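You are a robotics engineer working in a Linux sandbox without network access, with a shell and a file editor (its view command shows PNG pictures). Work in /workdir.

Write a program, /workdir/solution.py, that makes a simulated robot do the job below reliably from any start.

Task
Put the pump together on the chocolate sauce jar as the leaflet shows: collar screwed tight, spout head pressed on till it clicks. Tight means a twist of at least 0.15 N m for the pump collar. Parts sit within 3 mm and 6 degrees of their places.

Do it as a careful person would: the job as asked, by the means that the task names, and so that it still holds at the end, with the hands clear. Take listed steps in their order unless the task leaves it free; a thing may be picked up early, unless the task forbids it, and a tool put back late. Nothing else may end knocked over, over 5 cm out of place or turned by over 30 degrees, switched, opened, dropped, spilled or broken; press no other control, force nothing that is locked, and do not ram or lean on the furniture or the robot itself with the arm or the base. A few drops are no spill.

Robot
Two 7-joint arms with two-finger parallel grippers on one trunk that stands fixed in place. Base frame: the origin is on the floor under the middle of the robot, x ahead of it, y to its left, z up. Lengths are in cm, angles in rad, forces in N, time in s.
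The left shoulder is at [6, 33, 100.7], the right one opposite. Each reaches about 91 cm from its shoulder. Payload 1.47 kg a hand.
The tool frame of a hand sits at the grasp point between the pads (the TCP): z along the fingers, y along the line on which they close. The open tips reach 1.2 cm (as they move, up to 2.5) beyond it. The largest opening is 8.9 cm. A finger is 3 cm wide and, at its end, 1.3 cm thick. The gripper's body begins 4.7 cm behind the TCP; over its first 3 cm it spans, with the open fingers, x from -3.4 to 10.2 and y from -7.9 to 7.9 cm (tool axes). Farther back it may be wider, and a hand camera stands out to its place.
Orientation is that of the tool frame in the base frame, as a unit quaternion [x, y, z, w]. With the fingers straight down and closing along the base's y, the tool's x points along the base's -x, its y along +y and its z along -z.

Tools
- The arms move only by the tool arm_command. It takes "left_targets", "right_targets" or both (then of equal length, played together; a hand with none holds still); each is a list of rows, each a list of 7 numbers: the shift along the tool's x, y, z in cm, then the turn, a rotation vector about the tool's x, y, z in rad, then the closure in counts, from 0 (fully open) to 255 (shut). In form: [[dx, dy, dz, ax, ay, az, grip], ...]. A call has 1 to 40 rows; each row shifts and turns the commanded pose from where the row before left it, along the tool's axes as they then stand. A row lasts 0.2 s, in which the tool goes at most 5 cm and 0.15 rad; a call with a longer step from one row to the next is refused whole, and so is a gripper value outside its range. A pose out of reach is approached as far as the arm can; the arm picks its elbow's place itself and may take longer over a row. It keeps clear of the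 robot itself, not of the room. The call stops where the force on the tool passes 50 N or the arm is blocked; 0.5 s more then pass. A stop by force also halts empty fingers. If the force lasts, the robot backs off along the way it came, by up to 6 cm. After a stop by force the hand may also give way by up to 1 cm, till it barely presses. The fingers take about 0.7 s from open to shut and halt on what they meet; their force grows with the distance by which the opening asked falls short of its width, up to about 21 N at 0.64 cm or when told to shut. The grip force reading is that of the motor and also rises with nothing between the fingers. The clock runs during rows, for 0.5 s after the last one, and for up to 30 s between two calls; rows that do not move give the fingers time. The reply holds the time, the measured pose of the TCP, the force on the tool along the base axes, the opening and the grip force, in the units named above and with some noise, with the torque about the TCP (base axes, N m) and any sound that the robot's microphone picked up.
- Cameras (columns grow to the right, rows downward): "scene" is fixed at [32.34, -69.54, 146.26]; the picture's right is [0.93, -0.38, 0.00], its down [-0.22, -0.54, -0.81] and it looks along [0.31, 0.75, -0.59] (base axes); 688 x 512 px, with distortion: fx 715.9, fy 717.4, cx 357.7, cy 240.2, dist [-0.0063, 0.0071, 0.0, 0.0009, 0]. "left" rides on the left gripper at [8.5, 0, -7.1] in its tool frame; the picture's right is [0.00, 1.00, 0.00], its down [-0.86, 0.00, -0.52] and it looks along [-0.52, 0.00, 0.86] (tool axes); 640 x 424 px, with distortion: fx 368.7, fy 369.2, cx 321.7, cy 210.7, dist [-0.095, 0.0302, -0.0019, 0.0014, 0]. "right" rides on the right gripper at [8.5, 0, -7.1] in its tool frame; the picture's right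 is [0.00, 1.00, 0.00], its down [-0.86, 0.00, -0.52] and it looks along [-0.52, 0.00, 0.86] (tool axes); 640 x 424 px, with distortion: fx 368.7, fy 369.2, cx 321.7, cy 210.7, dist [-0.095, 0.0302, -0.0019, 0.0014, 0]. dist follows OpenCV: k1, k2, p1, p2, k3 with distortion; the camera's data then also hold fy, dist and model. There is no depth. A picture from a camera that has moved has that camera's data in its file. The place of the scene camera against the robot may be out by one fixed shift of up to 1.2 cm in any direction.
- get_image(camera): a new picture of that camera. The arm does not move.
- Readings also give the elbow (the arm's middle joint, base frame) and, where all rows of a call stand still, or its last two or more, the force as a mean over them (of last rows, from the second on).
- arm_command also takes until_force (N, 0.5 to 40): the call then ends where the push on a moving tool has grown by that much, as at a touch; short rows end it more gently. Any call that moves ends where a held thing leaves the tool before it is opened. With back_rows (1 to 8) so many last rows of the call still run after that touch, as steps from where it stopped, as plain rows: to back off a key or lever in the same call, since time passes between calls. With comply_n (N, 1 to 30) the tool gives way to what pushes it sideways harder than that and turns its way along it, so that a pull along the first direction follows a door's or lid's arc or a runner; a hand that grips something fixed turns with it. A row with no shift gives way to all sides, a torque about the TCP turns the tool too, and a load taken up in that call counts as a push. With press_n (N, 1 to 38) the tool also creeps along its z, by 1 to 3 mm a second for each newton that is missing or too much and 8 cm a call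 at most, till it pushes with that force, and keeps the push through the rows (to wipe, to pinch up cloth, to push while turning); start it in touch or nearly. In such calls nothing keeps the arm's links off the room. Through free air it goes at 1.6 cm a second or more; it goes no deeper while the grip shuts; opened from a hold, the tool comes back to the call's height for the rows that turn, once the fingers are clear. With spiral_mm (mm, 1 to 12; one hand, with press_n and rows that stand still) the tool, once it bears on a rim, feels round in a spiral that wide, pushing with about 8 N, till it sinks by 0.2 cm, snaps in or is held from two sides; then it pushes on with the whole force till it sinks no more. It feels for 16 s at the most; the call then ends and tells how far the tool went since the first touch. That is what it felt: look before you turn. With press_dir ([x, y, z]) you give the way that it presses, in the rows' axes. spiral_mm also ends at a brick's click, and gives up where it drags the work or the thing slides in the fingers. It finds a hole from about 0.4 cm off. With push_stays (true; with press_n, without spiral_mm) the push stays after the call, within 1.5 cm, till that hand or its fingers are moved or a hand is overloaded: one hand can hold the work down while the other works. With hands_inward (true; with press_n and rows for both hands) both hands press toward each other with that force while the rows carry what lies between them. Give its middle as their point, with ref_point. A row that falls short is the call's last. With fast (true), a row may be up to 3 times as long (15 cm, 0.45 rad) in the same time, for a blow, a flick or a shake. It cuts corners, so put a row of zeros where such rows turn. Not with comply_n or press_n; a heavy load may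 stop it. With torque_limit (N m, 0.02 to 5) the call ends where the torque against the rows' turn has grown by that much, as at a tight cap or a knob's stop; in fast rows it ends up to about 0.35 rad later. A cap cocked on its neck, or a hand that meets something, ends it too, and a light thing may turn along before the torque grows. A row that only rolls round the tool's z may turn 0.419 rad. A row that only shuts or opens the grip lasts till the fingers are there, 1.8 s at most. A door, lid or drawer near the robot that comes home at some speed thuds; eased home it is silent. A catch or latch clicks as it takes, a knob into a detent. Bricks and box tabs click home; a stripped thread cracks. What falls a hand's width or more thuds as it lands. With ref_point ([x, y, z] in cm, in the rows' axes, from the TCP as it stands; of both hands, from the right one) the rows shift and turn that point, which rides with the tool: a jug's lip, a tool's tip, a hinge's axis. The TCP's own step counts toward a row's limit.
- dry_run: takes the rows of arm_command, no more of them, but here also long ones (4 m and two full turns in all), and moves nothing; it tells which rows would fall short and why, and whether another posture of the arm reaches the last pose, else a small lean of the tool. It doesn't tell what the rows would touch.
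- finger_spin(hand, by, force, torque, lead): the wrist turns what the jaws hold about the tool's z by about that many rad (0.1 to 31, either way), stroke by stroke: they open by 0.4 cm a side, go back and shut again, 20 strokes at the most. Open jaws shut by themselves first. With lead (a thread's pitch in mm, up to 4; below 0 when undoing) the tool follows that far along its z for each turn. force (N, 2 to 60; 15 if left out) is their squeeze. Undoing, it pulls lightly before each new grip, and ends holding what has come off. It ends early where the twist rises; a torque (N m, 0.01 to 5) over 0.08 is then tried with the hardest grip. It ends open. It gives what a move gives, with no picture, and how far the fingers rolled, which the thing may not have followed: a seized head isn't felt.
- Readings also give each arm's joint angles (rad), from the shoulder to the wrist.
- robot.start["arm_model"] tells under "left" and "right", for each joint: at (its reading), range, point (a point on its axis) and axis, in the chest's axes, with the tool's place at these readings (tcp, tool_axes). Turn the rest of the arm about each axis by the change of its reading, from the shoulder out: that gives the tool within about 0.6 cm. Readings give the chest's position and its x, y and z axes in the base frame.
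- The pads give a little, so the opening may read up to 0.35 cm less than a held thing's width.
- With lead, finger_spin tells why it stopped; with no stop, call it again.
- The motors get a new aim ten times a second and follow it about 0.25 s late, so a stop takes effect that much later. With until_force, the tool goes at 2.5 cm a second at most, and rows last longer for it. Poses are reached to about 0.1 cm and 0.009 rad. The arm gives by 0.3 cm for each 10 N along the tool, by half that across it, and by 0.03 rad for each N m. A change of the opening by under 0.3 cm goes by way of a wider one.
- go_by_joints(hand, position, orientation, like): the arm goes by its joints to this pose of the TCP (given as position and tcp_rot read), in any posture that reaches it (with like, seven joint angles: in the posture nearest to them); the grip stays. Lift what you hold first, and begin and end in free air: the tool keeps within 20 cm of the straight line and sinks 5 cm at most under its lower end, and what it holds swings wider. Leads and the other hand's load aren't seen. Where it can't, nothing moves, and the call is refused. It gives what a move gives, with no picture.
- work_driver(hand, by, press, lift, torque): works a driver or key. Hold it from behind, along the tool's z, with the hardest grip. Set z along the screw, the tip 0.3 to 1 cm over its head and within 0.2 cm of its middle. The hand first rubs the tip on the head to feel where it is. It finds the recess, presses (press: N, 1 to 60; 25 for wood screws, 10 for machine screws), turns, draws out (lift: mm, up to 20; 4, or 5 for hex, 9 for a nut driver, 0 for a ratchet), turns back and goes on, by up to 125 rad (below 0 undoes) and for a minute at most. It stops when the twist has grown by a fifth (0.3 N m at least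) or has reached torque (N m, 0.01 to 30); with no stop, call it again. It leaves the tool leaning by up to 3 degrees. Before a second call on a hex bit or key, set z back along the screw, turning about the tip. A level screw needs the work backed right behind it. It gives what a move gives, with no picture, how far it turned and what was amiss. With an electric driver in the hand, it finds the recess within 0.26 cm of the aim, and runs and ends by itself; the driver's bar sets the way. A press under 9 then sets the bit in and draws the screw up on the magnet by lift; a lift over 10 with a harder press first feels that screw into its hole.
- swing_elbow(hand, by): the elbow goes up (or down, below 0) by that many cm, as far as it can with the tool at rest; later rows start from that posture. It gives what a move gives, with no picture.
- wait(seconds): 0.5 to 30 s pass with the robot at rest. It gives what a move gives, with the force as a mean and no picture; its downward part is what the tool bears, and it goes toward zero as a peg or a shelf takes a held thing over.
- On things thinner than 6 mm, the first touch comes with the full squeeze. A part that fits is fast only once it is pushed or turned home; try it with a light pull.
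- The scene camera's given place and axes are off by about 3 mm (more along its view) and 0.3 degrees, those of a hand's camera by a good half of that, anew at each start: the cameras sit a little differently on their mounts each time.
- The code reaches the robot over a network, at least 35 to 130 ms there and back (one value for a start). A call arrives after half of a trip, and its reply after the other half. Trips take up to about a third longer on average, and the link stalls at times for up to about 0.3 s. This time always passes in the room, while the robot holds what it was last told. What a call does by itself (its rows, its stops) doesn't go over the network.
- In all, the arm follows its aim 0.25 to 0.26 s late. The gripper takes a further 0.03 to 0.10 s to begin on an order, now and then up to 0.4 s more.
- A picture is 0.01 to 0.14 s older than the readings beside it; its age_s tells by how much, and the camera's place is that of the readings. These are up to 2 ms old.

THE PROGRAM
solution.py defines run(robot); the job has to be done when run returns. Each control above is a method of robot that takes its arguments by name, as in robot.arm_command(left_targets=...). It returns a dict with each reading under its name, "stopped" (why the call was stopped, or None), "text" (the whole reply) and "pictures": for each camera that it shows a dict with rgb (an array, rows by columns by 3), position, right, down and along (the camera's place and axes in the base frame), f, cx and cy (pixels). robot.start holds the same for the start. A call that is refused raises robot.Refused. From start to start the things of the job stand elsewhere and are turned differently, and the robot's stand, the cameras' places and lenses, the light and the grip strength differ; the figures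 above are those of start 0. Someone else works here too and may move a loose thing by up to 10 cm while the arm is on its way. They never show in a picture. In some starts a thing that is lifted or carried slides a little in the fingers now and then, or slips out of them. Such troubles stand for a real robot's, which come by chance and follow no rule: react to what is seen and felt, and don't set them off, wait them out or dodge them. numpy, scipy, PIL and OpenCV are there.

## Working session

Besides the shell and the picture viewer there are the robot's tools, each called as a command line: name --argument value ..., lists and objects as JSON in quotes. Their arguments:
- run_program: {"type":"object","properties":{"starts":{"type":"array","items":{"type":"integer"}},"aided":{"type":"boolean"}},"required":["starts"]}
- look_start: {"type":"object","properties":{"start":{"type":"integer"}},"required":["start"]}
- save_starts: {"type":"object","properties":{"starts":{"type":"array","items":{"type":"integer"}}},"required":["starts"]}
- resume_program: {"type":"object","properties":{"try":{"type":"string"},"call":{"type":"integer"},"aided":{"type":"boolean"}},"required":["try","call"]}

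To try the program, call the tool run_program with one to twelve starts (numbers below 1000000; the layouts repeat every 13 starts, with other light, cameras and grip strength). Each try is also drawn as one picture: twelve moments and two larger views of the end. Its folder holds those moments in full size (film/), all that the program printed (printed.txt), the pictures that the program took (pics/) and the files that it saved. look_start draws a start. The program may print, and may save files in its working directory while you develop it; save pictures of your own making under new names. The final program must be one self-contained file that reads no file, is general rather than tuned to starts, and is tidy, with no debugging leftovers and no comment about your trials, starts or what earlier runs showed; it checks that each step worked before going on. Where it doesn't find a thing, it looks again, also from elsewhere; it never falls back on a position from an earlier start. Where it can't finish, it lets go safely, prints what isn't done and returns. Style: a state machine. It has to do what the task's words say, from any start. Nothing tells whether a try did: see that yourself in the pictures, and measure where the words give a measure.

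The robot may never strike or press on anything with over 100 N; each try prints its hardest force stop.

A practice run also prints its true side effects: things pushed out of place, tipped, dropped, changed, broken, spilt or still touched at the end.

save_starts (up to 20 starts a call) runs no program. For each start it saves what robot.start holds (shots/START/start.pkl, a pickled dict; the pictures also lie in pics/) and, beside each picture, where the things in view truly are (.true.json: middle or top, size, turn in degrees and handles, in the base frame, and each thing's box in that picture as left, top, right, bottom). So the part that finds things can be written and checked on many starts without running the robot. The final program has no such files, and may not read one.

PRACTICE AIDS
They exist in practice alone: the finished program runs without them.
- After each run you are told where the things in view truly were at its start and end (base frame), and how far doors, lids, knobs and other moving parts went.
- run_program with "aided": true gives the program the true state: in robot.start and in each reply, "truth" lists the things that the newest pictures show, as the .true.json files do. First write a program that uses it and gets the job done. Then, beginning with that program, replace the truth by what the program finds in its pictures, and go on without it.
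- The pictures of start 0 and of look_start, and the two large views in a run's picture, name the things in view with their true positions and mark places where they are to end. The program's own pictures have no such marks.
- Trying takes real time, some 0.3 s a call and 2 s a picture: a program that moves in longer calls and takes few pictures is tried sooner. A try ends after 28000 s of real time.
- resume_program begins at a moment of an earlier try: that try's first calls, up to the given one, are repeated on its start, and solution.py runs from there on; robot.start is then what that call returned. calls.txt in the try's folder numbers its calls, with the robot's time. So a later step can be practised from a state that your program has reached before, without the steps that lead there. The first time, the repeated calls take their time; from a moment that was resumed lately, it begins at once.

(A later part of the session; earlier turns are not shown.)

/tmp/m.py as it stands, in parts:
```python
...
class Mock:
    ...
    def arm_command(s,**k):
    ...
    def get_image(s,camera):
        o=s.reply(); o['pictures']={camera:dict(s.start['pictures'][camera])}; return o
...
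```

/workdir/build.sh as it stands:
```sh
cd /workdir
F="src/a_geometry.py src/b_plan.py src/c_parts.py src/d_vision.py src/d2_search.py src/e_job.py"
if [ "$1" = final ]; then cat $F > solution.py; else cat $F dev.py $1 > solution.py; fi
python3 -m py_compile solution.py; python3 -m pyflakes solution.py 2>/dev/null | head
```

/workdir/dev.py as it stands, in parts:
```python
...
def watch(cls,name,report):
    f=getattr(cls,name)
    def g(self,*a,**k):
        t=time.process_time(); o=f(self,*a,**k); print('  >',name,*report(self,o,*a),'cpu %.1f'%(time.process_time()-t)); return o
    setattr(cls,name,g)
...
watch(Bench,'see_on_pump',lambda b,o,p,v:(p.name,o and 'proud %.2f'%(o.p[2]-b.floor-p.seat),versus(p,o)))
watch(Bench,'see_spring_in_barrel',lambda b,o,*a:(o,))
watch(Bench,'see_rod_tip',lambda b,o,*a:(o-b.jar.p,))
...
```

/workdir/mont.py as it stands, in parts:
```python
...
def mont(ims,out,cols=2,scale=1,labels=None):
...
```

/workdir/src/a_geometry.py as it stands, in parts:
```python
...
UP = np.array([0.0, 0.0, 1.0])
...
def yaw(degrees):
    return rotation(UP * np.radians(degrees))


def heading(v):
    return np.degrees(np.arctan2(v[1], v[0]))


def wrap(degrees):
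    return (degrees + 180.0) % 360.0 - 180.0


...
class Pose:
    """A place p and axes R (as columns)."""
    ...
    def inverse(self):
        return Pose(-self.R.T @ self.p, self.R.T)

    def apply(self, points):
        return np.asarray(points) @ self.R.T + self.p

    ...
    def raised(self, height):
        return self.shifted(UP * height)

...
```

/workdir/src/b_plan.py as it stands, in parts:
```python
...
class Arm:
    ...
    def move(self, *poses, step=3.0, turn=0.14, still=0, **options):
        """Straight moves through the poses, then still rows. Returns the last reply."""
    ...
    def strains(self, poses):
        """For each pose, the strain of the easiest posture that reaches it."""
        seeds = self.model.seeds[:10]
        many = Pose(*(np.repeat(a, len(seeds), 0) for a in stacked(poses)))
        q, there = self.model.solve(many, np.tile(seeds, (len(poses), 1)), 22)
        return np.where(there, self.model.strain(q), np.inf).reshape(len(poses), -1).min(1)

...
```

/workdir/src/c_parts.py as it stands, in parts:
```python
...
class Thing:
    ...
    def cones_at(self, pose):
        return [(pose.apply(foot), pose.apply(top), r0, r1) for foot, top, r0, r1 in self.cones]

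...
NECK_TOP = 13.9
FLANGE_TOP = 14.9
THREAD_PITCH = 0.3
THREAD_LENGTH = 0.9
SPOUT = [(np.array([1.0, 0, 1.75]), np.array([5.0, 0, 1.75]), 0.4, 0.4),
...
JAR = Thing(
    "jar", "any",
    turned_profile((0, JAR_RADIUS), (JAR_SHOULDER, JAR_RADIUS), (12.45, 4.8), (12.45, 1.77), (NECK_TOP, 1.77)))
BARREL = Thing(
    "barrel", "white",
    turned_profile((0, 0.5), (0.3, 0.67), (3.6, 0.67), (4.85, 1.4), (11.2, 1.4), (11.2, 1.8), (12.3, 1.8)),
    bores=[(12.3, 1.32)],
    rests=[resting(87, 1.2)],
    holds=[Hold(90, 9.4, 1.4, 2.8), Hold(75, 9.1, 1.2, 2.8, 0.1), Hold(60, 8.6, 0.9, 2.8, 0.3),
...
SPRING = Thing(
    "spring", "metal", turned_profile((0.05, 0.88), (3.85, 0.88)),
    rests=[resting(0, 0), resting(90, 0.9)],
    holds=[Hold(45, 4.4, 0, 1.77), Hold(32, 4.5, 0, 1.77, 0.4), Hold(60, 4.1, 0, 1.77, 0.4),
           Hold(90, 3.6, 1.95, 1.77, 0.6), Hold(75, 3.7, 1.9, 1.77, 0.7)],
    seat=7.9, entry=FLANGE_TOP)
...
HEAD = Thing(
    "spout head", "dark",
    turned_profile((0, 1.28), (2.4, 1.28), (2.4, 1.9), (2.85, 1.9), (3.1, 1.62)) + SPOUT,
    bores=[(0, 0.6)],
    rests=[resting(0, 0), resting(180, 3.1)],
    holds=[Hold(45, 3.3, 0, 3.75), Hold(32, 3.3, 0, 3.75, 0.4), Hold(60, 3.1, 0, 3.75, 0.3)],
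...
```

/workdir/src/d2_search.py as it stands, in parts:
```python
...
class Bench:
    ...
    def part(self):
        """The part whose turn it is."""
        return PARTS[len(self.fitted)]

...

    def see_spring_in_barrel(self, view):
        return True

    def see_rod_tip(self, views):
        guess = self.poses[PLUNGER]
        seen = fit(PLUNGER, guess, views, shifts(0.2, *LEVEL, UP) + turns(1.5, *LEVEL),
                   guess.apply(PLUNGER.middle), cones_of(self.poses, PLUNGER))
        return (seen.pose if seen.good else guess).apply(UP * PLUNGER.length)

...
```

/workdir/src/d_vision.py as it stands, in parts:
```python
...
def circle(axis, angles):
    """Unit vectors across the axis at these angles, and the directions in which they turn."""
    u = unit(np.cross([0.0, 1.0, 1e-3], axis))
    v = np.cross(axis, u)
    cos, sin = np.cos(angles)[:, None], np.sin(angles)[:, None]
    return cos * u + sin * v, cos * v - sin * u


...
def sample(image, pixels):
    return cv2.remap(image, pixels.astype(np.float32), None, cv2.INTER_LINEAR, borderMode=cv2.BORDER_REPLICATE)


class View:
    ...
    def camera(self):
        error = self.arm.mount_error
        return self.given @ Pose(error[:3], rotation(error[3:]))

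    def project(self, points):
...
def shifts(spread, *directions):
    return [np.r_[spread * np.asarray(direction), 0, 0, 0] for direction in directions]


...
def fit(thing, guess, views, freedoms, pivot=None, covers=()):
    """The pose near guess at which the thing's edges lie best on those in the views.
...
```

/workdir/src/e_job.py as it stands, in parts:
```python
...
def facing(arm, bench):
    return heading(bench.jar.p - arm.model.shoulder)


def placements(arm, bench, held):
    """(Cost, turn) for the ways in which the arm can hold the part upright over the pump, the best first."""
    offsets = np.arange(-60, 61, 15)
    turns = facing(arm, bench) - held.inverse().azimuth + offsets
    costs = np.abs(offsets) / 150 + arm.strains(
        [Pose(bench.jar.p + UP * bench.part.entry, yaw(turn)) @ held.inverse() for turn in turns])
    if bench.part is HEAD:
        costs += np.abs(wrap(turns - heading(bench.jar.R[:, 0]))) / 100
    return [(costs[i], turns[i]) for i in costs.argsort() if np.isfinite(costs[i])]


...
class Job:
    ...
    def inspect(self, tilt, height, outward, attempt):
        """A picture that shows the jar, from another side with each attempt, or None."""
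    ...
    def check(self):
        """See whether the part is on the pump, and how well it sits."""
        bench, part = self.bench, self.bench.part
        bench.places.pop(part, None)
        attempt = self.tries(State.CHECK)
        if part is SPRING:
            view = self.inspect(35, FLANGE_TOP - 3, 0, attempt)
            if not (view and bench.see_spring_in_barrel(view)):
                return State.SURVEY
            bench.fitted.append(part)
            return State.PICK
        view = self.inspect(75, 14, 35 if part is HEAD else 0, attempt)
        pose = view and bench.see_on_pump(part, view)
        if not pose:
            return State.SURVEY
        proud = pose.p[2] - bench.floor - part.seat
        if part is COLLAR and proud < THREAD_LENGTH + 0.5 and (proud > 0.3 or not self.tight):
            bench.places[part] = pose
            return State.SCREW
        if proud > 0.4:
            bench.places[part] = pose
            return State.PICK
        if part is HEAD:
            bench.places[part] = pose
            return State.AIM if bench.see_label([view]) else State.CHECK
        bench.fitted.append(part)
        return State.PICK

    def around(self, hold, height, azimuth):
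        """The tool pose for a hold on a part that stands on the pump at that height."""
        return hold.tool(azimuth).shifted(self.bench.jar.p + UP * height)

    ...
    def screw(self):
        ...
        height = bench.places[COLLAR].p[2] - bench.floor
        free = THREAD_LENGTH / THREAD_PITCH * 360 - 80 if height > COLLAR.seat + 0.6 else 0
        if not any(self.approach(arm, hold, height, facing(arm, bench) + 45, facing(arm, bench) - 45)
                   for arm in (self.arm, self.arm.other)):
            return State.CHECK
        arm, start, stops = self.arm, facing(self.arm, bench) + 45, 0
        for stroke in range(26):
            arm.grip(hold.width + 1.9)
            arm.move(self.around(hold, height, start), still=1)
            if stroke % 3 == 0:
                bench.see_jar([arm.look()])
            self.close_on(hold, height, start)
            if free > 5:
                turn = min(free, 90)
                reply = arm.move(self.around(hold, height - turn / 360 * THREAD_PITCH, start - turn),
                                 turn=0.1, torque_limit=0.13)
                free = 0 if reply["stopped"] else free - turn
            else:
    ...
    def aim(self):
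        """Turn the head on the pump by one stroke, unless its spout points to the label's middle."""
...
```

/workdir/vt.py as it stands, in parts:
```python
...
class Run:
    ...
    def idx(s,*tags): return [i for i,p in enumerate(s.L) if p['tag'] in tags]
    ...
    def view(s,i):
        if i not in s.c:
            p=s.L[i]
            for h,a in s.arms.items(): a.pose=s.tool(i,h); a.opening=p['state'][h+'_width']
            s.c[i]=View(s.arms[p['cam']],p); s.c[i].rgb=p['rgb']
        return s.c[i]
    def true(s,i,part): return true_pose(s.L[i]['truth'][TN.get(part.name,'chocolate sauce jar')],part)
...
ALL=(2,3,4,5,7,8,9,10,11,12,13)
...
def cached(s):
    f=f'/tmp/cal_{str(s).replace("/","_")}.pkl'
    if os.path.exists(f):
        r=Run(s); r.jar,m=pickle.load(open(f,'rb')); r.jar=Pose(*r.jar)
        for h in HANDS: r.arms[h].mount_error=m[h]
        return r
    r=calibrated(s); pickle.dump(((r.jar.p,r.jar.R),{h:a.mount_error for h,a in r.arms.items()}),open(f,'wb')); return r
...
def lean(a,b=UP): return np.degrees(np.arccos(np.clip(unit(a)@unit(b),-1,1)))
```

View /workdir/v/a.png

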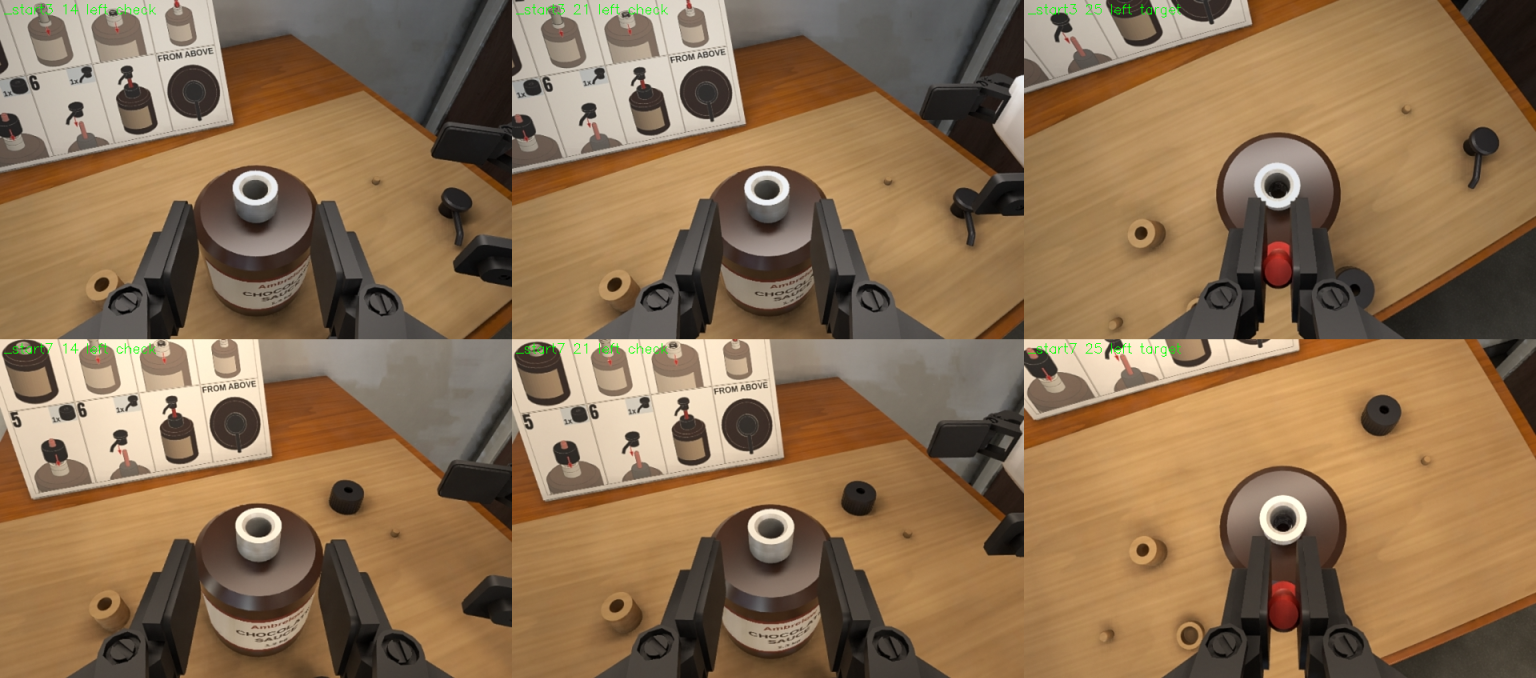

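```bash
cd /workdir; cat > t1.py <<'E'
exec(open('/workdir/vt.py').read())
ims=[];lab=[]
def crop(r,i,jar):
    v=r.view(i); c=v.project(jar.p+UP*14.9); z=5; s=260
    im=(255*(v.rgb/255.)**.6).astype(np.uint8)
    return cv2.warpAffine(im,np.array([[z,0,s/2-z*c[0]],[0,z,s/2-z*c[1]]]),(s,s),flags=cv2.INTER_CUBIC) if 0 else cv2.warpAffine(im,np.array([[3,0,s/2-3*c[0]],[0,3,s/2-3*c[1]]]),(s,s),flags=cv2.INTER_CUBIC)
for s in (2,3,4,5,7):
    r=cached(s); ii=r.idx('target')
    for i in ii[1:3]: ims.append(crop(r,i,r.jar)); lab.append(f'{s} {i}')
for d in ('runs/027_start14','runs/027_start6'):
    r=Run(d); i=r.idx('check')[1]; ims.append(crop(r,i,r.true(i,JAR))); lab.append(d[-7:])
mont(ims,'v/a.png',6,1,lab)
E
python3 t1.py
```

```text
(no output)
```

View /workdir/v/a.png

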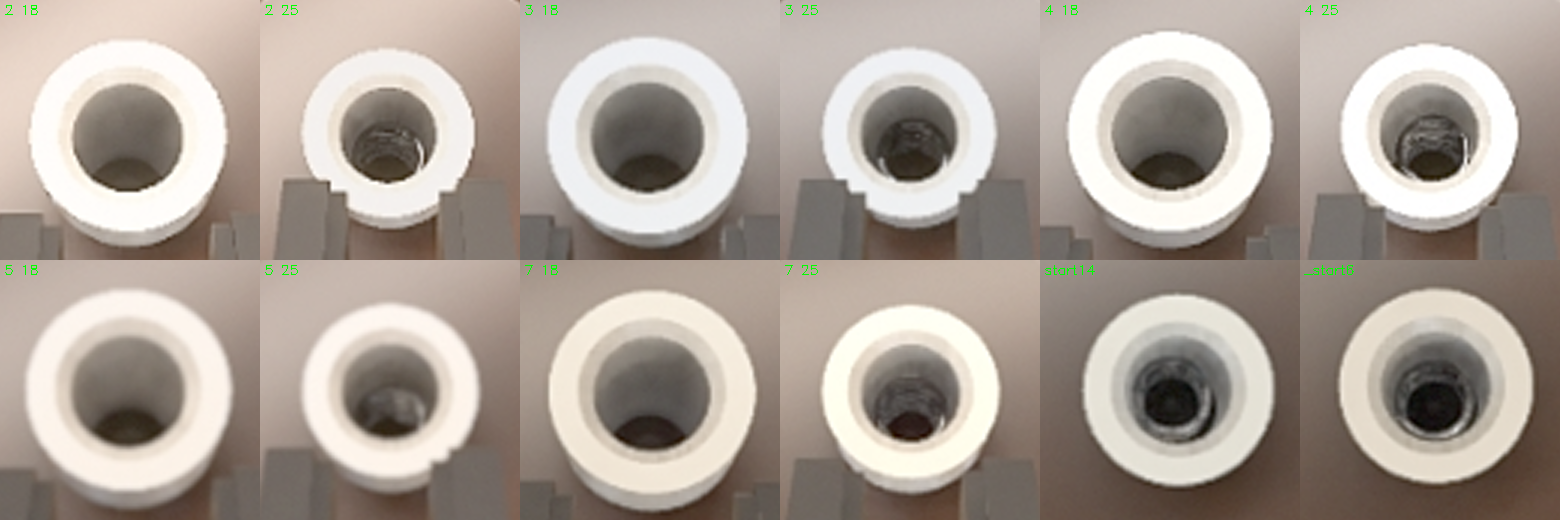

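```bash
cd /workdir; cat > t1.py <<'E'
exec(open('/workdir/vt.py').read())
def prof(r,i,jar):
    v=r.view(i)
    b=fit(BARREL,jar.raised(BARREL.seat),[v],shifts(.15,X,Y),covers=JAR.cones_at(jar)).pose
    away=heading(b.p-v.camera.p); out=np.array([yaw(away+a)[:,0] for a in np.arange(-50,51,5)])
    hs=np.arange(13.8,8.9,-.4)
    wall=b.p*[1,1,0]+UP*jar.p[2]+1.08*out+hs[:,None,None]*UP
    L=sample(v.light,v.project(wall))
    return L.mean(1)-L[1:5].mean(),L.std(1),lean(v.camera.p-b.apply(UP*12.3))
for k in (1,2):
  for s in ALL:
    r=cached(s); ii=[i for i in r.idx('target')]
    m,sd,l=prof(r,ii[k],r.jar); print(k,s,'%.0f'%l,m,'| sd',sd[-6:].mean().round(2))
for d in ('runs/027_start14','runs/027_start6'):
    r=Run(d); i=r.idx('check')[1]; m,sd,l=prof(r,i,r.true(i,JAR)); print(d[-7:],'%.0f'%l,m,sd[-6:].mean().round(2))
E
python3 t1.py
```

```text
1 2 13 [ 0.22  0.12  0.03 -0.05 -0.1  -0.14 -0.18 -0.21 -0.24 -0.27 -0.28 -0.3  -0.33] | sd 0.05
1 3 12 [ 0.24  0.14  0.05 -0.05 -0.14 -0.23 -0.29 -0.33 -0.37 -0.38 -0.38 -0.39 -0.41] | sd 0.04
1 4 13 [ 0.17  0.09  0.02 -0.04 -0.07 -0.09 -0.11 -0.14 -0.18 -0.21 -0.26 -0.3  -0.36] | sd 0.06
1 5 12 [ 0.16  0.08  0.03 -0.03 -0.08 -0.12 -0.15 -0.18 -0.21 -0.25 -0.31 -0.37 -0.45] | sd 0.04
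1 7 13 [ 0.27  0.17  0.07 -0.07 -0.17 -0.23 -0.27 -0.3  -0.32 -0.33 -0.32 -0.31 -0.33] | sd 0.06
1 8 13 [ 0.23  0.13  0.04 -0.05 -0.13 -0.2  -0.26 -0.31 -0.35 -0.37 -0.38 -0.39 -0.42] | sd 0.05
1 9 22 [ 0.17  0.09  0.03 -0.03 -0.1  -0.15 -0.18 -0.2  -0.18 -0.11 -0.    0.14  0.33] | sd 0.37
1 10 13 [ 0.22  0.12  0.04 -0.04 -0.11 -0.16 -0.2  -0.22 -0.24 -0.26 -0.27 -0.28 -0.31] | sd 0.07
1 11 13 [ 0.27  0.15  0.05 -0.06 -0.14 -0.2  -0.24 -0.26 -0.29 -0.31 -0.31 -0.32 -0.36] | sd 0.03
1 12 13 [ 0.13  0.06  0.01 -0.02 -0.06 -0.08 -0.1  -0.11 -0.12 -0.14 -0.15 -0.17 -0.22] | sd 0.05
1 13 13 [ 0.22  0.12  0.04 -0.04 -0.11 -0.17 -0.21 -0.24 -0.27 -0.27 -0.27 -0.27 -0.3 ] | sd 0.03
2 2 12 [ 0.27  0.15  0.05 -0.05 -0.14 -0.22 -0.3  -0.41 -0.51 -0.51 -0.45 -0.43 -0.48] | sd 0.23
2 3 11 [ 0.28  0.14  0.04 -0.05 -0.14 -0.24 -0.38 -0.57 -0.69 -0.73 -0.79 -0.87 -0.91] | sd 0.17
2 4 11 [ 0.26  0.15  0.04 -0.06 -0.13 -0.21 -0.35 -0.48 -0.51 -0.5  -0.52 -0.51 -0.5 ] | sd 0.22
2 5 11 [ 0.3   0.16  0.06 -0.05 -0.16 -0.25 -0.33 -0.39 -0.44 -0.46 -0.42 -0.35 -0.3 ] | sd 0.15
2 7 12 [ 0.35  0.2   0.06 -0.08 -0.18 -0.26 -0.39 -0.57 -0.69 -0.73 -0.77 -0.78 -0.76] | sd 0.11
2 8 11 [ 0.21  0.11  0.03 -0.04 -0.11 -0.24 -0.45 -0.58 -0.61 -0.64 -0.66 -0.67 -0.69] | sd 0.21
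2 9 11 [ 0.24  0.11  0.04 -0.04 -0.11 -0.19 -0.33 -0.5  -0.58 -0.61 -0.67 -0.68 -0.66] | sd 0.24
2 10 11 [ 0.25  0.13  0.04 -0.04 -0.13 -0.21 -0.27 -0.33 -0.42 -0.51 -0.51 -0.49 -0.5 ] | sd 0.17
2 11 11 [ 0.32  0.16  0.05 -0.06 -0.15 -0.23 -0.3  -0.39 -0.51 -0.61 -0.63 -0.61 -0.63] | sd 0.19
2 12 12 [ 0.24  0.13  0.04 -0.04 -0.12 -0.2  -0.27 -0.35 -0.49 -0.57 -0.54 -0.53 -0.56] | sd 0.09
2 13 11 [ 0.31  0.17  0.06 -0.06 -0.17 -0.28 -0.37 -0.44 -0.52 -0.58 -0.57 -0.55 -0.57] | sd 0.15
start14 4 [ 0.25  0.12  0.03 -0.04 -0.11 -0.19 -0.29 -0.4  -0.51 -0.6  -0.67 -0.72 -0.76] 0.12
_start6 5 [ 0.33  0.19  0.06 -0.07 -0.19 -0.28 -0.34 -0.38 -0.42 -0.47 -0.53 -0.63 -0.72] 0.07
```

```bash
cd /workdir; cat > t1.py <<'E'
exec(open('/workdir/vt.py').read())
def prof(r,i,jar):
    v=r.view(i)
    b=fit(BARREL,jar.raised(BARREL.seat),[v],shifts(.15,X,Y),covers=JAR.cones_at(jar)).pose
    away=heading(b.p-v.camera.p); out=np.array([yaw(away+a)[:,0] for a in np.arange(-60,61,5)])
    hs=np.arange(12.2,9.4,-.1)
    wall=b.p*[1,1,0]+UP*jar.p[2]+1.05*out+hs[:,None,None]*UP
    D=np.abs(v.light-cv2.GaussianBlur(v.light,(0,0),1.5))
    L=sample(D,v.project(wall))
    return L.mean(),np.percentile(L,80),lean(v.camera.p-b.apply(UP*12.3))
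for k in (1,2):
  for s in ALL:
    r=cached(s); ii=[i for i in r.idx('target')]
    print(k,s,np.round(np.array(prof(r,ii[k],r.jar))*[100,100,1],1))
for d in ('runs/027_start14','runs/027_start6'):
    r=Run(d); i=r.idx('check')[1]; print(d[-7:],np.round(np.array(prof(r,i,r.true(i,JAR)))*[100,100,1],1))
E
python3 t1.py; grep -A8 "STATE INSERT plunger" runs/027_start14/trace.txt | cut -c1-220
```

```text
1 2 [ 1.2  1.5 13.4]
1 3 [ 1.5  2.3 12.4]
1 4 [ 0.9  1.3 12.7]
1 5 [ 1.1  1.6 12.4]
1 7 [ 1.3  1.9 13.2]
1 8 [ 1.3  2.  12.7]
1 9 [ 4.1  8.7 21.6]
1 10 [ 1.   1.5 12.9]
1 11 [ 1.6  2.3 13. ]
1 12 [ 1.   1.4 12.9]
1 13 [ 1.4  1.9 13.2]
2 2 [ 7.5 11.6 11.7]
2 3 [ 6.9 10.4 10.9]
2 4 [ 9.1 14.2 11.2]
2 5 [ 4.6  7.2 11.3]
2 7 [ 5.7  9.3 11.8]
2 8 [ 6.6 11.1 11.1]
2 9 [ 6.6  9.1 11.3]
2 10 [ 4.9  8.1 11.4]
2 11 [ 4.8  6.9 10.9]
2 12 [ 4.7  7.6 11.5]
2 13 [ 3.6  5.9 11.1]
start14 [4.9 7.4 4.3]
_start6 [4.4 6.3 4.7]
STATE INSERT plunger call 161
  #162 t=232.3 arm_c l 2  [74.48  0.91 97.95] az -24.9 tilt 45.0 F [-0.4, 0.3, -0.1] M [0.0, 0.02, -0.03] w 1.15 23.6
  #163 t=235.8 arm_c l 14 {'until_force': 4} [74.49  0.91 94.23] az -24.9 tilt 45.0 F [-0.5, 0.2, 2.9] M [0.02, 0.05, -0.01] w 1.15 23.5
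  > lower True 11.88 (15.6, np.float64(12.400000000000013), np.float64(11.600000000000012)) cpu 0.0
  #164 t=236.8 arm_c l 1  [74.48  0.93 93.97] az -24.9 tilt 45.0 F [-0.6, -1.0, 0.2] M [0.01, -0.05, 0.01] w 3.08 0.0
  #165 t=238.1 arm_c l 3  [74.45  0.96 98.  ] az -24.9 tilt 45.0 F [0.0, 1.1, -0.1] M [-0.04, -0.04, 0.04] w 3.08 0.1
STATE CHECK plunger call 165
  #166 t=240.4 go_by r 0  [ 64.77 -15.99  96.32] az 60.2 tilt 90.3 F [0.3, 0.6, -0.1] M [0.03, -0.03, 0.0] w 8.9 0.0 q [-0.91  1.34  1.08  1.71 -2.03 -0.61  0.75]
  #167 t=241.7 go_by r 0  [ 60.97 -20.37  98.05] az 50.1 tilt 85.0 F [0.7, -0.9, 0.6] M [0.0, -0.01, 0.04] w 8.9 0.0 q [-1.26  1.34  1.25  2.11 -1.86 -0.33  0.66]
```

```bash
cd /workdir; sed -n '/STATE SCREW/,/STATE PICK/p' runs/027_start14/trace.txt | grep -v "pic \|go_by" | tail -42 | cut -c1-230
```

```text
  #298 t=461.4 arm_c l 16 {'torque_limit': 0.13} [73.99  0.93 90.94] az -70.4 tilt 42.9 F [-2.5, -2.6, -0.1] M [0.13, -0.19, 0.01] w 4.65 23.5
  #299 t=462.5 arm_c l 1  [74.16  1.01 90.96] az -70.0 tilt 43.0 F [0.4, 1.1, -0.2] M [0.01, -0.01, 0.02] w 6.7 0.1
  #300 t=465.7 arm_c l 13  [74.18  0.99 91.01] az 19.7 tilt 42.3 F [0.5, 0.7, 0.2] M [0.01, -0.02, 0.0] w 6.7 0.0
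  > see_jar True [73.93  1.02 74.83] ERR [ 0.03 -0.08  0.08] tilt 0/0 yaw 180/171 cpu 0.2
  #302 t=467.2 arm_c l 2  [73.96  1.12 90.82] az 20.3 tilt 43.1 F [-0.3, -0.3, 0.9] M [0.03, -0.02, 0.02] w 6.7 0.0
  #303 t=468.9 arm_c l 1  [73.97  1.09 90.83] az 20.3 tilt 43.3 F [0.1, 0.1, 1.1] M [-0.05, 0.0, -0.05] w 4.61 23.8
  #304 t=472.9 arm_c l 16 {'torque_limit': 0.13} [73.88  1.03 90.74] az -69.9 tilt 43.0 F [-2.0, -0.6, -0.7] M [0.18, 0.07, -0.04] w 4.61 24.1
  #305 t=474.0 arm_c l 1  [73.98  1.15 90.84] az -69.8 tilt 43.1 F [0.7, 0.4, 0.2] M [0.01, 0.01, 0.01] w 6.63 0.0
  #306 t=477.2 arm_c l 13  [73.96  1.12 90.85] az 20.1 tilt 42.9 F [0.8, -0.3, 0.8] M [0.01, -0.03, 0.01] w 6.63 0.0
  #307 t=479.0 arm_c l 1  [73.95  1.13 90.85] az 20.1 tilt 43.0 F [-0.2, 0.6, 2.3] M [0.0, 0.03, -0.01] w 4.65 24.3
  #308 t=482.8 arm_c l 16 {'torque_limit': 0.13} [73.85  1.05 90.79] az -69.9 tilt 43.0 F [-2.0, 0.3, 0.1] M [0.1, 0.02, -0.03] w 4.65 23.7
  #309 t=484.3 arm_c l 1  [73.94  1.05 90.8 ] az -69.9 tilt 43.2 F [0.1, -0.7, -0.8] M [0.0, -0.01, 0.0] w 6.69 0.0
  #310 t=487.6 arm_c l 13  [73.91  1.1  90.86] az 20.0 tilt 42.9 F [-0.4, 1.0, -0.5] M [0.03, -0.03, 0.0] w 6.69 0.1
  #311 t=489.3 arm_c l 1  [73.9   1.12 90.83] az 20.1 tilt 42.9 F [-2.6, 1.4, 0.6] M [-0.06, -0.03, -0.04] w 4.63 23.5
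  #312 t=490.4 arm_c l 2 {'torque_limit': 0.13} [73.9   1.1  90.83] az 10.0 tilt 42.9 F [0.4, -0.3, 0.3] M [0.04, 0.02, 0.01] w 4.63 23.4
  #313 t=491.4 arm_c l 1  [73.88  1.05 90.81] az 10.0 tilt 42.9 F [0.3, 0.0, 0.5] M [-0.02, -0.02, 0.0] w 6.67 0.1
  #314 t=492.6 arm_c l 3  [73.9   1.09 90.86] az 20.0 tilt 42.9 F [0.5, -0.2, 0.3] M [-0.06, -0.04, -0.02] w 6.67 0.1
  > see_jar True [73.84  1.04 74.83] ERR [ 0.04 -0.06  0.08] tilt 0/0 yaw 180/171 cpu 0.2
  #316 t=494.0 arm_c l 2  [73.88  1.1  90.62] az 20.0 tilt 42.8 F [0.5, 0.0, 0.0] M [0.01, 0.0, -0.03] w 6.67 0.0
  #317 t=495.8 arm_c l 1  [73.88  1.11 90.66] az 20.0 tilt 42.9 F [0.0, 0.1, 0.3] M [-0.01, -0.01, -0.02] w 4.75 24.0
  #318 t=497.4 arm_c l 5 {'press_n': 14} [73.89  1.1  90.66] az 20.0 tilt 43.2 F [-6.3, 4.4, 12.9] M [0.16, 0.22, -0.02] w 4.75 23.6
  #319 t=506.1 arm_c l 40 {'torque_limit': 0.22, 'press_n': 14} [73.92  1.02 90.58] az -47.7 tilt 43.5 F [-1.5, 1.4, 13.5] M [0.14, 0.08, 0.02] w 4.75 23.9
  #320 t=507.5 arm_c l 1  [73.9   1.02 90.57] az -47.7 tilt 43.5 F [-0.2, 0.1, 0.0] M [-0.02, 0.04, 0.01] w 6.69 0.1
  #321 t=510.2 arm_c l 10  [73.85  0.94 89.73] az 19.4 tilt 43.2 F [-1.0, 0.0, 5.7] M [-0.08, -0.04, -0.05] w 6.72 0.8
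  #322 t=511.2 arm_c l 2  [73.83  1.17 90.18] az 20.1 tilt 42.7 F [0.0, -0.6, -0.5] M [0.02, 0.04, 0.02] w 6.69 0.1
  #323 t=512.2 arm_c l 2  [73.88  1.07 90.68] az 20.2 tilt 42.8 F [-0.2, 0.1, -0.3] M [0.02, 0.0, 0.0] w 6.69 0.0
  #324 t=514.0 arm_c l 1  [73.85  1.03 90.7 ] az 20.1 tilt 42.8 F [0.0, -0.1, 0.4] M [-0.05, -0.01, -0.02] w 4.78 23.6
  #325 t=515.6 arm_c l 5 {'press_n': 14} [73.86  1.02 90.69] az 20.2 tilt 43.1 F [-5.9, 3.2, 13.5] M [0.19, 0.22, -0.04] w 4.78 23.7
  #326 t=518.6 arm_c l 40 {'torque_limit': 0.22, 'press_n': 14} [73.94  1.02 90.67] az 4.2 tilt 43.2 F [0.3, 0.2, 0.5] M [-0.06, 0.07, -0.06] w 4.78 23.5 stopped in row 10 (left hand): the torque grew by the amount asked
  #327 t=519.6 arm_c l 1  [73.94  1.01 90.66] az 4.8 tilt 43.2 F [-0.3, 0.3, 0.2] M [-0.03, 0.05, 0.02] w 6.69 0.1
  #328 t=520.9 arm_c l 3  [73.84  1.06 90.62] az 20.6 tilt 42.9 F [0.2, 0.1, 0.7] M [-0.01, -0.01, 0.0] w 6.69 0.1
  #329 t=522.6 arm_c l 1  [73.84  0.99 90.6 ] az 20.3 tilt 43.0 F [2.6, -2.0, -0.2] M [0.03, 0.02, 0.04] w 4.72 23.4
  #330 t=524.3 arm_c l 5 {'press_n': 14} [73.85  0.99 90.59] az 20.2 tilt 43.5 F [-4.5, 2.3, 13.0] M [0.13, 0.23, -0.03] w 4.68 24.2
  #331 t=527.0 arm_c l 18 {'torque_limit': 0.22, 'press_n': 14} [73.89  1.03 90.53] az 17.2 tilt 43.5 F [0.6, -0.4, 0.8] M [0.02, 0.05, 0.01] w 4.63 22.9 stopped in row 6 (left hand): the torque grew by the amount asked
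  #332 t=528.4 arm_c l 1  [73.89  1.03 90.52] az 17.2 tilt 43.5 F [1.1, -0.7, -0.6] M [-0.03, 0.03, -0.02] w 6.6 0.0
  #333 t=529.9 arm_c l 4  [73.95  1.1  97.5 ] az 17.2 tilt 43.5 F [0.4, -1.0, -0.4] M [0.02, -0.03, 0.0] w 6.6 0.1
STATE CHECK collar call 333
  #334 t=535.2 arm_c l 21  [ 41.97  41.87 106.78] az 0.1 tilt 30.3 F [0.7, 0.0, 0.7] M [0.01, 0.01, -0.04] w 6.6 0.1
  #343 t=546.9 arm_c r 1  [63.15 -4.35 96.1 ] az 26.8 tilt 75.0 F [-0.5, -0.6, -0.9] M [-0.01, 0.02, 0.0] w 8.9 0.2
  > see_jar True [74.1   1.   74.83] ERR [ 0.1  -0.    0.08] tilt 0/0 yaw 180/170 cpu 0.2
  > see_on_pump collar proud -0.01 ERR [ 0.11 -0.02  0.02] tilt 0/0 yaw 0/-180 cpu 0.1
STATE PICK spout head call 344
```

```bash
cd /workdir; grep -rh "the commanded" runs/*/printed.txt runs/*/trace.txt 2>/dev/null | sed 's/.*stopped/stopped/' | cut -c1-260 | sed 's/[0-9.]\+/N/g' | sort | uniq -c | sort -rn | head -8; ls runs/027_start14; sed -n 318,323p runs/027_start14/calls.txt | cut -c1-300
```

```text
      9 stopped in row N (right hand): the torque grew by the amount asked; the commanded pose is now the measured one
      4 stopped in row N (right hand): the force on the tool changed by as much as was asked; the commanded pose now lies on the row's line, as far along as the tool got
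      1 stopped in row N (right hand): the force on the tool passed its limit at N N (the readings are from after the stop); the commanded pose is now the measured one t N q [-N -N   N  N  N  N -N]
      1 stopped in row N (left hand): the force on the tool changed by as much as was asked; the commanded pose now lies on the row's line, as far along as the tool got
calls.txt
film
film.png
log.pkl
pics
printed.txt
solution.py
trace.txt
318 497.4 s arm_command
319 506.1 s arm_command
320 507.5 s arm_command
321 510.2 s arm_command
322 511.2 s arm_command
323 512.2 s arm_command
```

```bash
cd /workdir; cat > solution.py <<'E'
import numpy as np
from scipy.spatial.transform import Rotation as Ro
def run(robot):
    o=dict(robot.start)
    def R(): return Ro.from_quat(o['left_tcp_rot']).as_matrix()
    def az(): y=R()[:,1]; return np.degrees(np.arctan2(y[1],y[0]))+90
    def yaws():
        t={x['name']:x for x in robot.get_image(camera='right')['truth']}
        t.update({x['name']:x for x in robot.get_image(camera='left')['truth']})
        return t['pump collar']['yaw'],t['chocolate sauce jar']['yaw'],t['pump collar']['centre'][2]
    def turn(d,**k):
        up=R().T@[0,0,1]; n=2
        o.update(robot.arm_command(left_targets=[[0,0,0,*(up*np.radians(d)/n).tolist(),255]]*n+[[0,0,0,0,0,0,255]]*3,press_n=22,press_dir=(-up).tolist(),push_stays=True))
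    print(yaws())
    turn(0); turn(0)
    for d in [1.5]*10+[-1.5]*16:
        turn(d); print('%.1f'%az(),o['left_moment'][2],o['left_wrist_force'],yaws(),o['stopped'])
E
```

```text
(no output)
```

resume_program --try "027_start14" --call 331 --aided true

```text
start 14: the program ran to its end; ended at 584 s after 82 calls; force stops 0; side effects: pump jar is still touched; pump collar is still touched; picture: runs/028_start14/film.png
truly, at the start (base frame, cm): pump barrel middle [69.2, 30.6, 76.3], turned -115.0 degrees; pump spring middle [68.4, 19.3, 76.8], turned -32.0 degrees; pump plunger middle [67.5, 15.0, 79.0], turned -90.0 degrees; pump collar middle [61.6, 12.2, 76.2], turned -50.0 degrees; spout head middle [65.7, -25.6, 76.3], turned -11.0 degrees
truly, at the end (base frame, cm): pump plunger middle [74.3, 0.8, 90.9], turned -131.0 degrees; pump collar middle [74.3, 0.8, 88.8], turned -100.0 degrees; spout head middle [65.7, -25.6, 76.3], turned -11.0 degrees; chocolate sauce jar middle [74.3, 0.8, 81.7], turned -105.0 degrees; sauce pump board middle [78.5, 1.0, 76.1], turned -90.0 degrees; sauce pump leaflet middle [114.7, 3.8, 87.3], turned -90.0 degrees
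(-94.0, -100.0, 88.8)
13.6 -0.1 [-6.4, 3.2, 21.5] (-93.0, -99.0, 88.8) None
14.9 -0.25 [-3.8, 3.2, 21.0] (-92.0, -99.0, 88.8) None
16.5 -0.3 [-2.9, 1.6, 22.4] (-90.0, -98.0, 88.8) None
17.8 -0.2 [-3.2, 2.5, 21.9] (-89.0, -98.0, 88.8) None
19.4 -0.15 [-2.2, 1.3, 22.5] (-87.0, -98.0, 88.8) None
21.3 -0.1 [-3.0, 1.6, 23.1] (-85.0, -98.0, 88.8) None
22.7 -0.15 [-3.2, 2.2, 22.2] (-84.0, -98.0, 88.8) None
24.1 -0.2 [-2.8, 0.8, 22.4] (-83.0, -98.0, 88.8) None
25.5 -0.14 [-2.5, 1.4, 22.1] (-81.0, -98.0, 88.9) None
27.3 -0.09 [-1.6, 2.0, 21.3] (-79.0, -98.0, 88.9) None
26.4 0.17 [-1.3, 0.3, 20.8] (-80.0, -98.0, 88.9) None
24.9 0.22 [-1.3, 1.4, 21.4] (-82.0, -98.0, 88.8) None
23.2 0.22 [-1.8, 1.4, 21.8] (-83.0, -98.0, 88.8) None
21.9 0.2 [-1.3, 0.9, 21.8] (-85.0, -98.0, 88.8) None
20.4 0.19 [-1.1, -0.3, 21.9] (-86.0, -98.0, 88.8) None
19.2 0.26 [-0.9, 0.8, 22.1] (-87.0, -98.0, 88.8) None
17.5 0.28 [-1.6, 0.7, 22.4] (-89.0, -98.0, 88.8) None
16.4 0.33 [-1.5, -0.3, 21.4] (-89.0, -98.0, 88.8) None
14.7 0.43 [-1.9, 0.0, 21.2] (-91.0, -98.0, 88.8) None
13.1 0.38 [-2.4, 0.8, 23.1] (-92.0, -99.0, 88.8) None
11.8 0.47 [-2.3, -0.7, 22.5] (-94.0, -100.0, 88.8) None
10.2 0.47 [-2.7, 0.0, 21.3] (-95.0, -101.0, 88.8) None
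9.0 0.5 [-4.5, 0.9, 22.2] (-96.0, -102.0, 88.8) None
7.2 0.23 [-6.0, 2.3, 23.0] (-98.0, -103.0, 88.8) None
5.9 0.49 [-3.3, 1.3, 20.8] (-99.0, -104.0, 88.8) None
4.4 0.39 [-5.5, 2.1, 21.9] (-100.0, -105.0, 88.8) None
```

```bash
cd /workdir; python3 - <<'E'
import re
def sub(f,a,b):
    s=open(f).read(); assert s.count(a)==1,(f,a,s.count(a)); open(f,'w').write(s.replace(a,b))
sub('src/d2_search.py','''    def see_spring_in_barrel(self, view):
        return True
''','''    def see_spring_in_barrel(self, view):
        """Whether coils streak the far wall of the bore, which is smooth while the barrel is empty."""
        away = heading(self.jar.p - view.camera.p)
        outward = circle(UP, np.radians(away + np.arange(-60, 61, 5)))[0]
        wall = self.jar.p + BORE_RADIUS * outward + (SPRING.seat + np.linspace(1.6, 4.2, 27))[:, None, None] * UP
        streaks = np.abs(view.light - cv2.GaussianBlur(view.light, (0, 0), 1.5))
        return np.percentile(sample(streaks, view.project(wall)), 80) > 0.04
''')
sub('src/c_parts.py','FLANGE_TOP = 14.9\n','FLANGE_TOP = 14.9\nBORE_RADIUS = 1.05\n')
sub('src/e_job.py','self.inspect(35, FLANGE_TOP - 3, 0, attempt)','self.inspect(41, FLANGE_TOP - 1, 0, attempt)')
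sub('src/e_job.py','''            arm.move(self.around(hold, height, start), still=1)
''','''            arm.move(arm.aim.raised(1.5), self.around(hold, height + 1.5, start), still=1)
''')
sub('src/e_job.py','''    offsets = np.arange(-60, 61, 15)
    turns = facing(arm, bench) - held.inverse().azimuth + offsets
    costs = np.abs(offsets) / 150 + arm.strains(
        [Pose(bench.jar.p + UP * bench.part.entry, yaw(turn)) @ held.inverse() for turn in turns])
    if bench.part is HEAD:
        costs += np.abs(wrap(turns - heading(bench.jar.R[:, 0]))) / 100
    return [(costs[i], turns[i]) for i in costs.argsort() if np.isfinite(costs[i])]''','''    offsets = np.arange(-60, 61, 15)
    headings = facing(arm, bench) - held.inverse().azimuth + offsets
    costs = np.abs(offsets) / 150 + arm.strains(
        [Pose(bench.jar.p + UP * bench.part.entry, yaw(turn)) @ held.inverse() for turn in headings])
    if bench.part is HEAD:
        costs += np.abs(wrap(headings - heading(bench.jar.R[:, 0]))) / 100
    return [(costs[i], headings[i]) for i in costs.argsort() if np.isfinite(costs[i])]''')
s=open('dev.py').read()
s=s.replace("watch(Bench,'see_spring_in_barrel',lambda b,o,*a:(o,))","""def streak(b,view):
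    outward = circle(UP, np.radians(heading(b.jar.p - view.camera.p) + np.arange(-60, 61, 5)))[0]
    wall = b.jar.p + BORE_RADIUS * outward + (SPRING.seat + np.linspace(1.6, 4.2, 27))[:, None, None] * UP
    return np.percentile(sample(np.abs(view.light - cv2.GaussianBlur(view.light, (0, 0), 1.5)), view.project(wall)), 80)
watch(Bench,'see_spring_in_barrel',lambda b,o,v:(o,'%.3f'%streak(b,v)))""")
open('dev.py','w').write(s)
E
python3 - <<'E'
exec(open('/workdir/vt.py').read())
print(circle(UP,np.radians([0,90.]))[0])
E
bash build.sh
```

```text
[[1. 0. 0.]
 [0. 1. 0.]]
```

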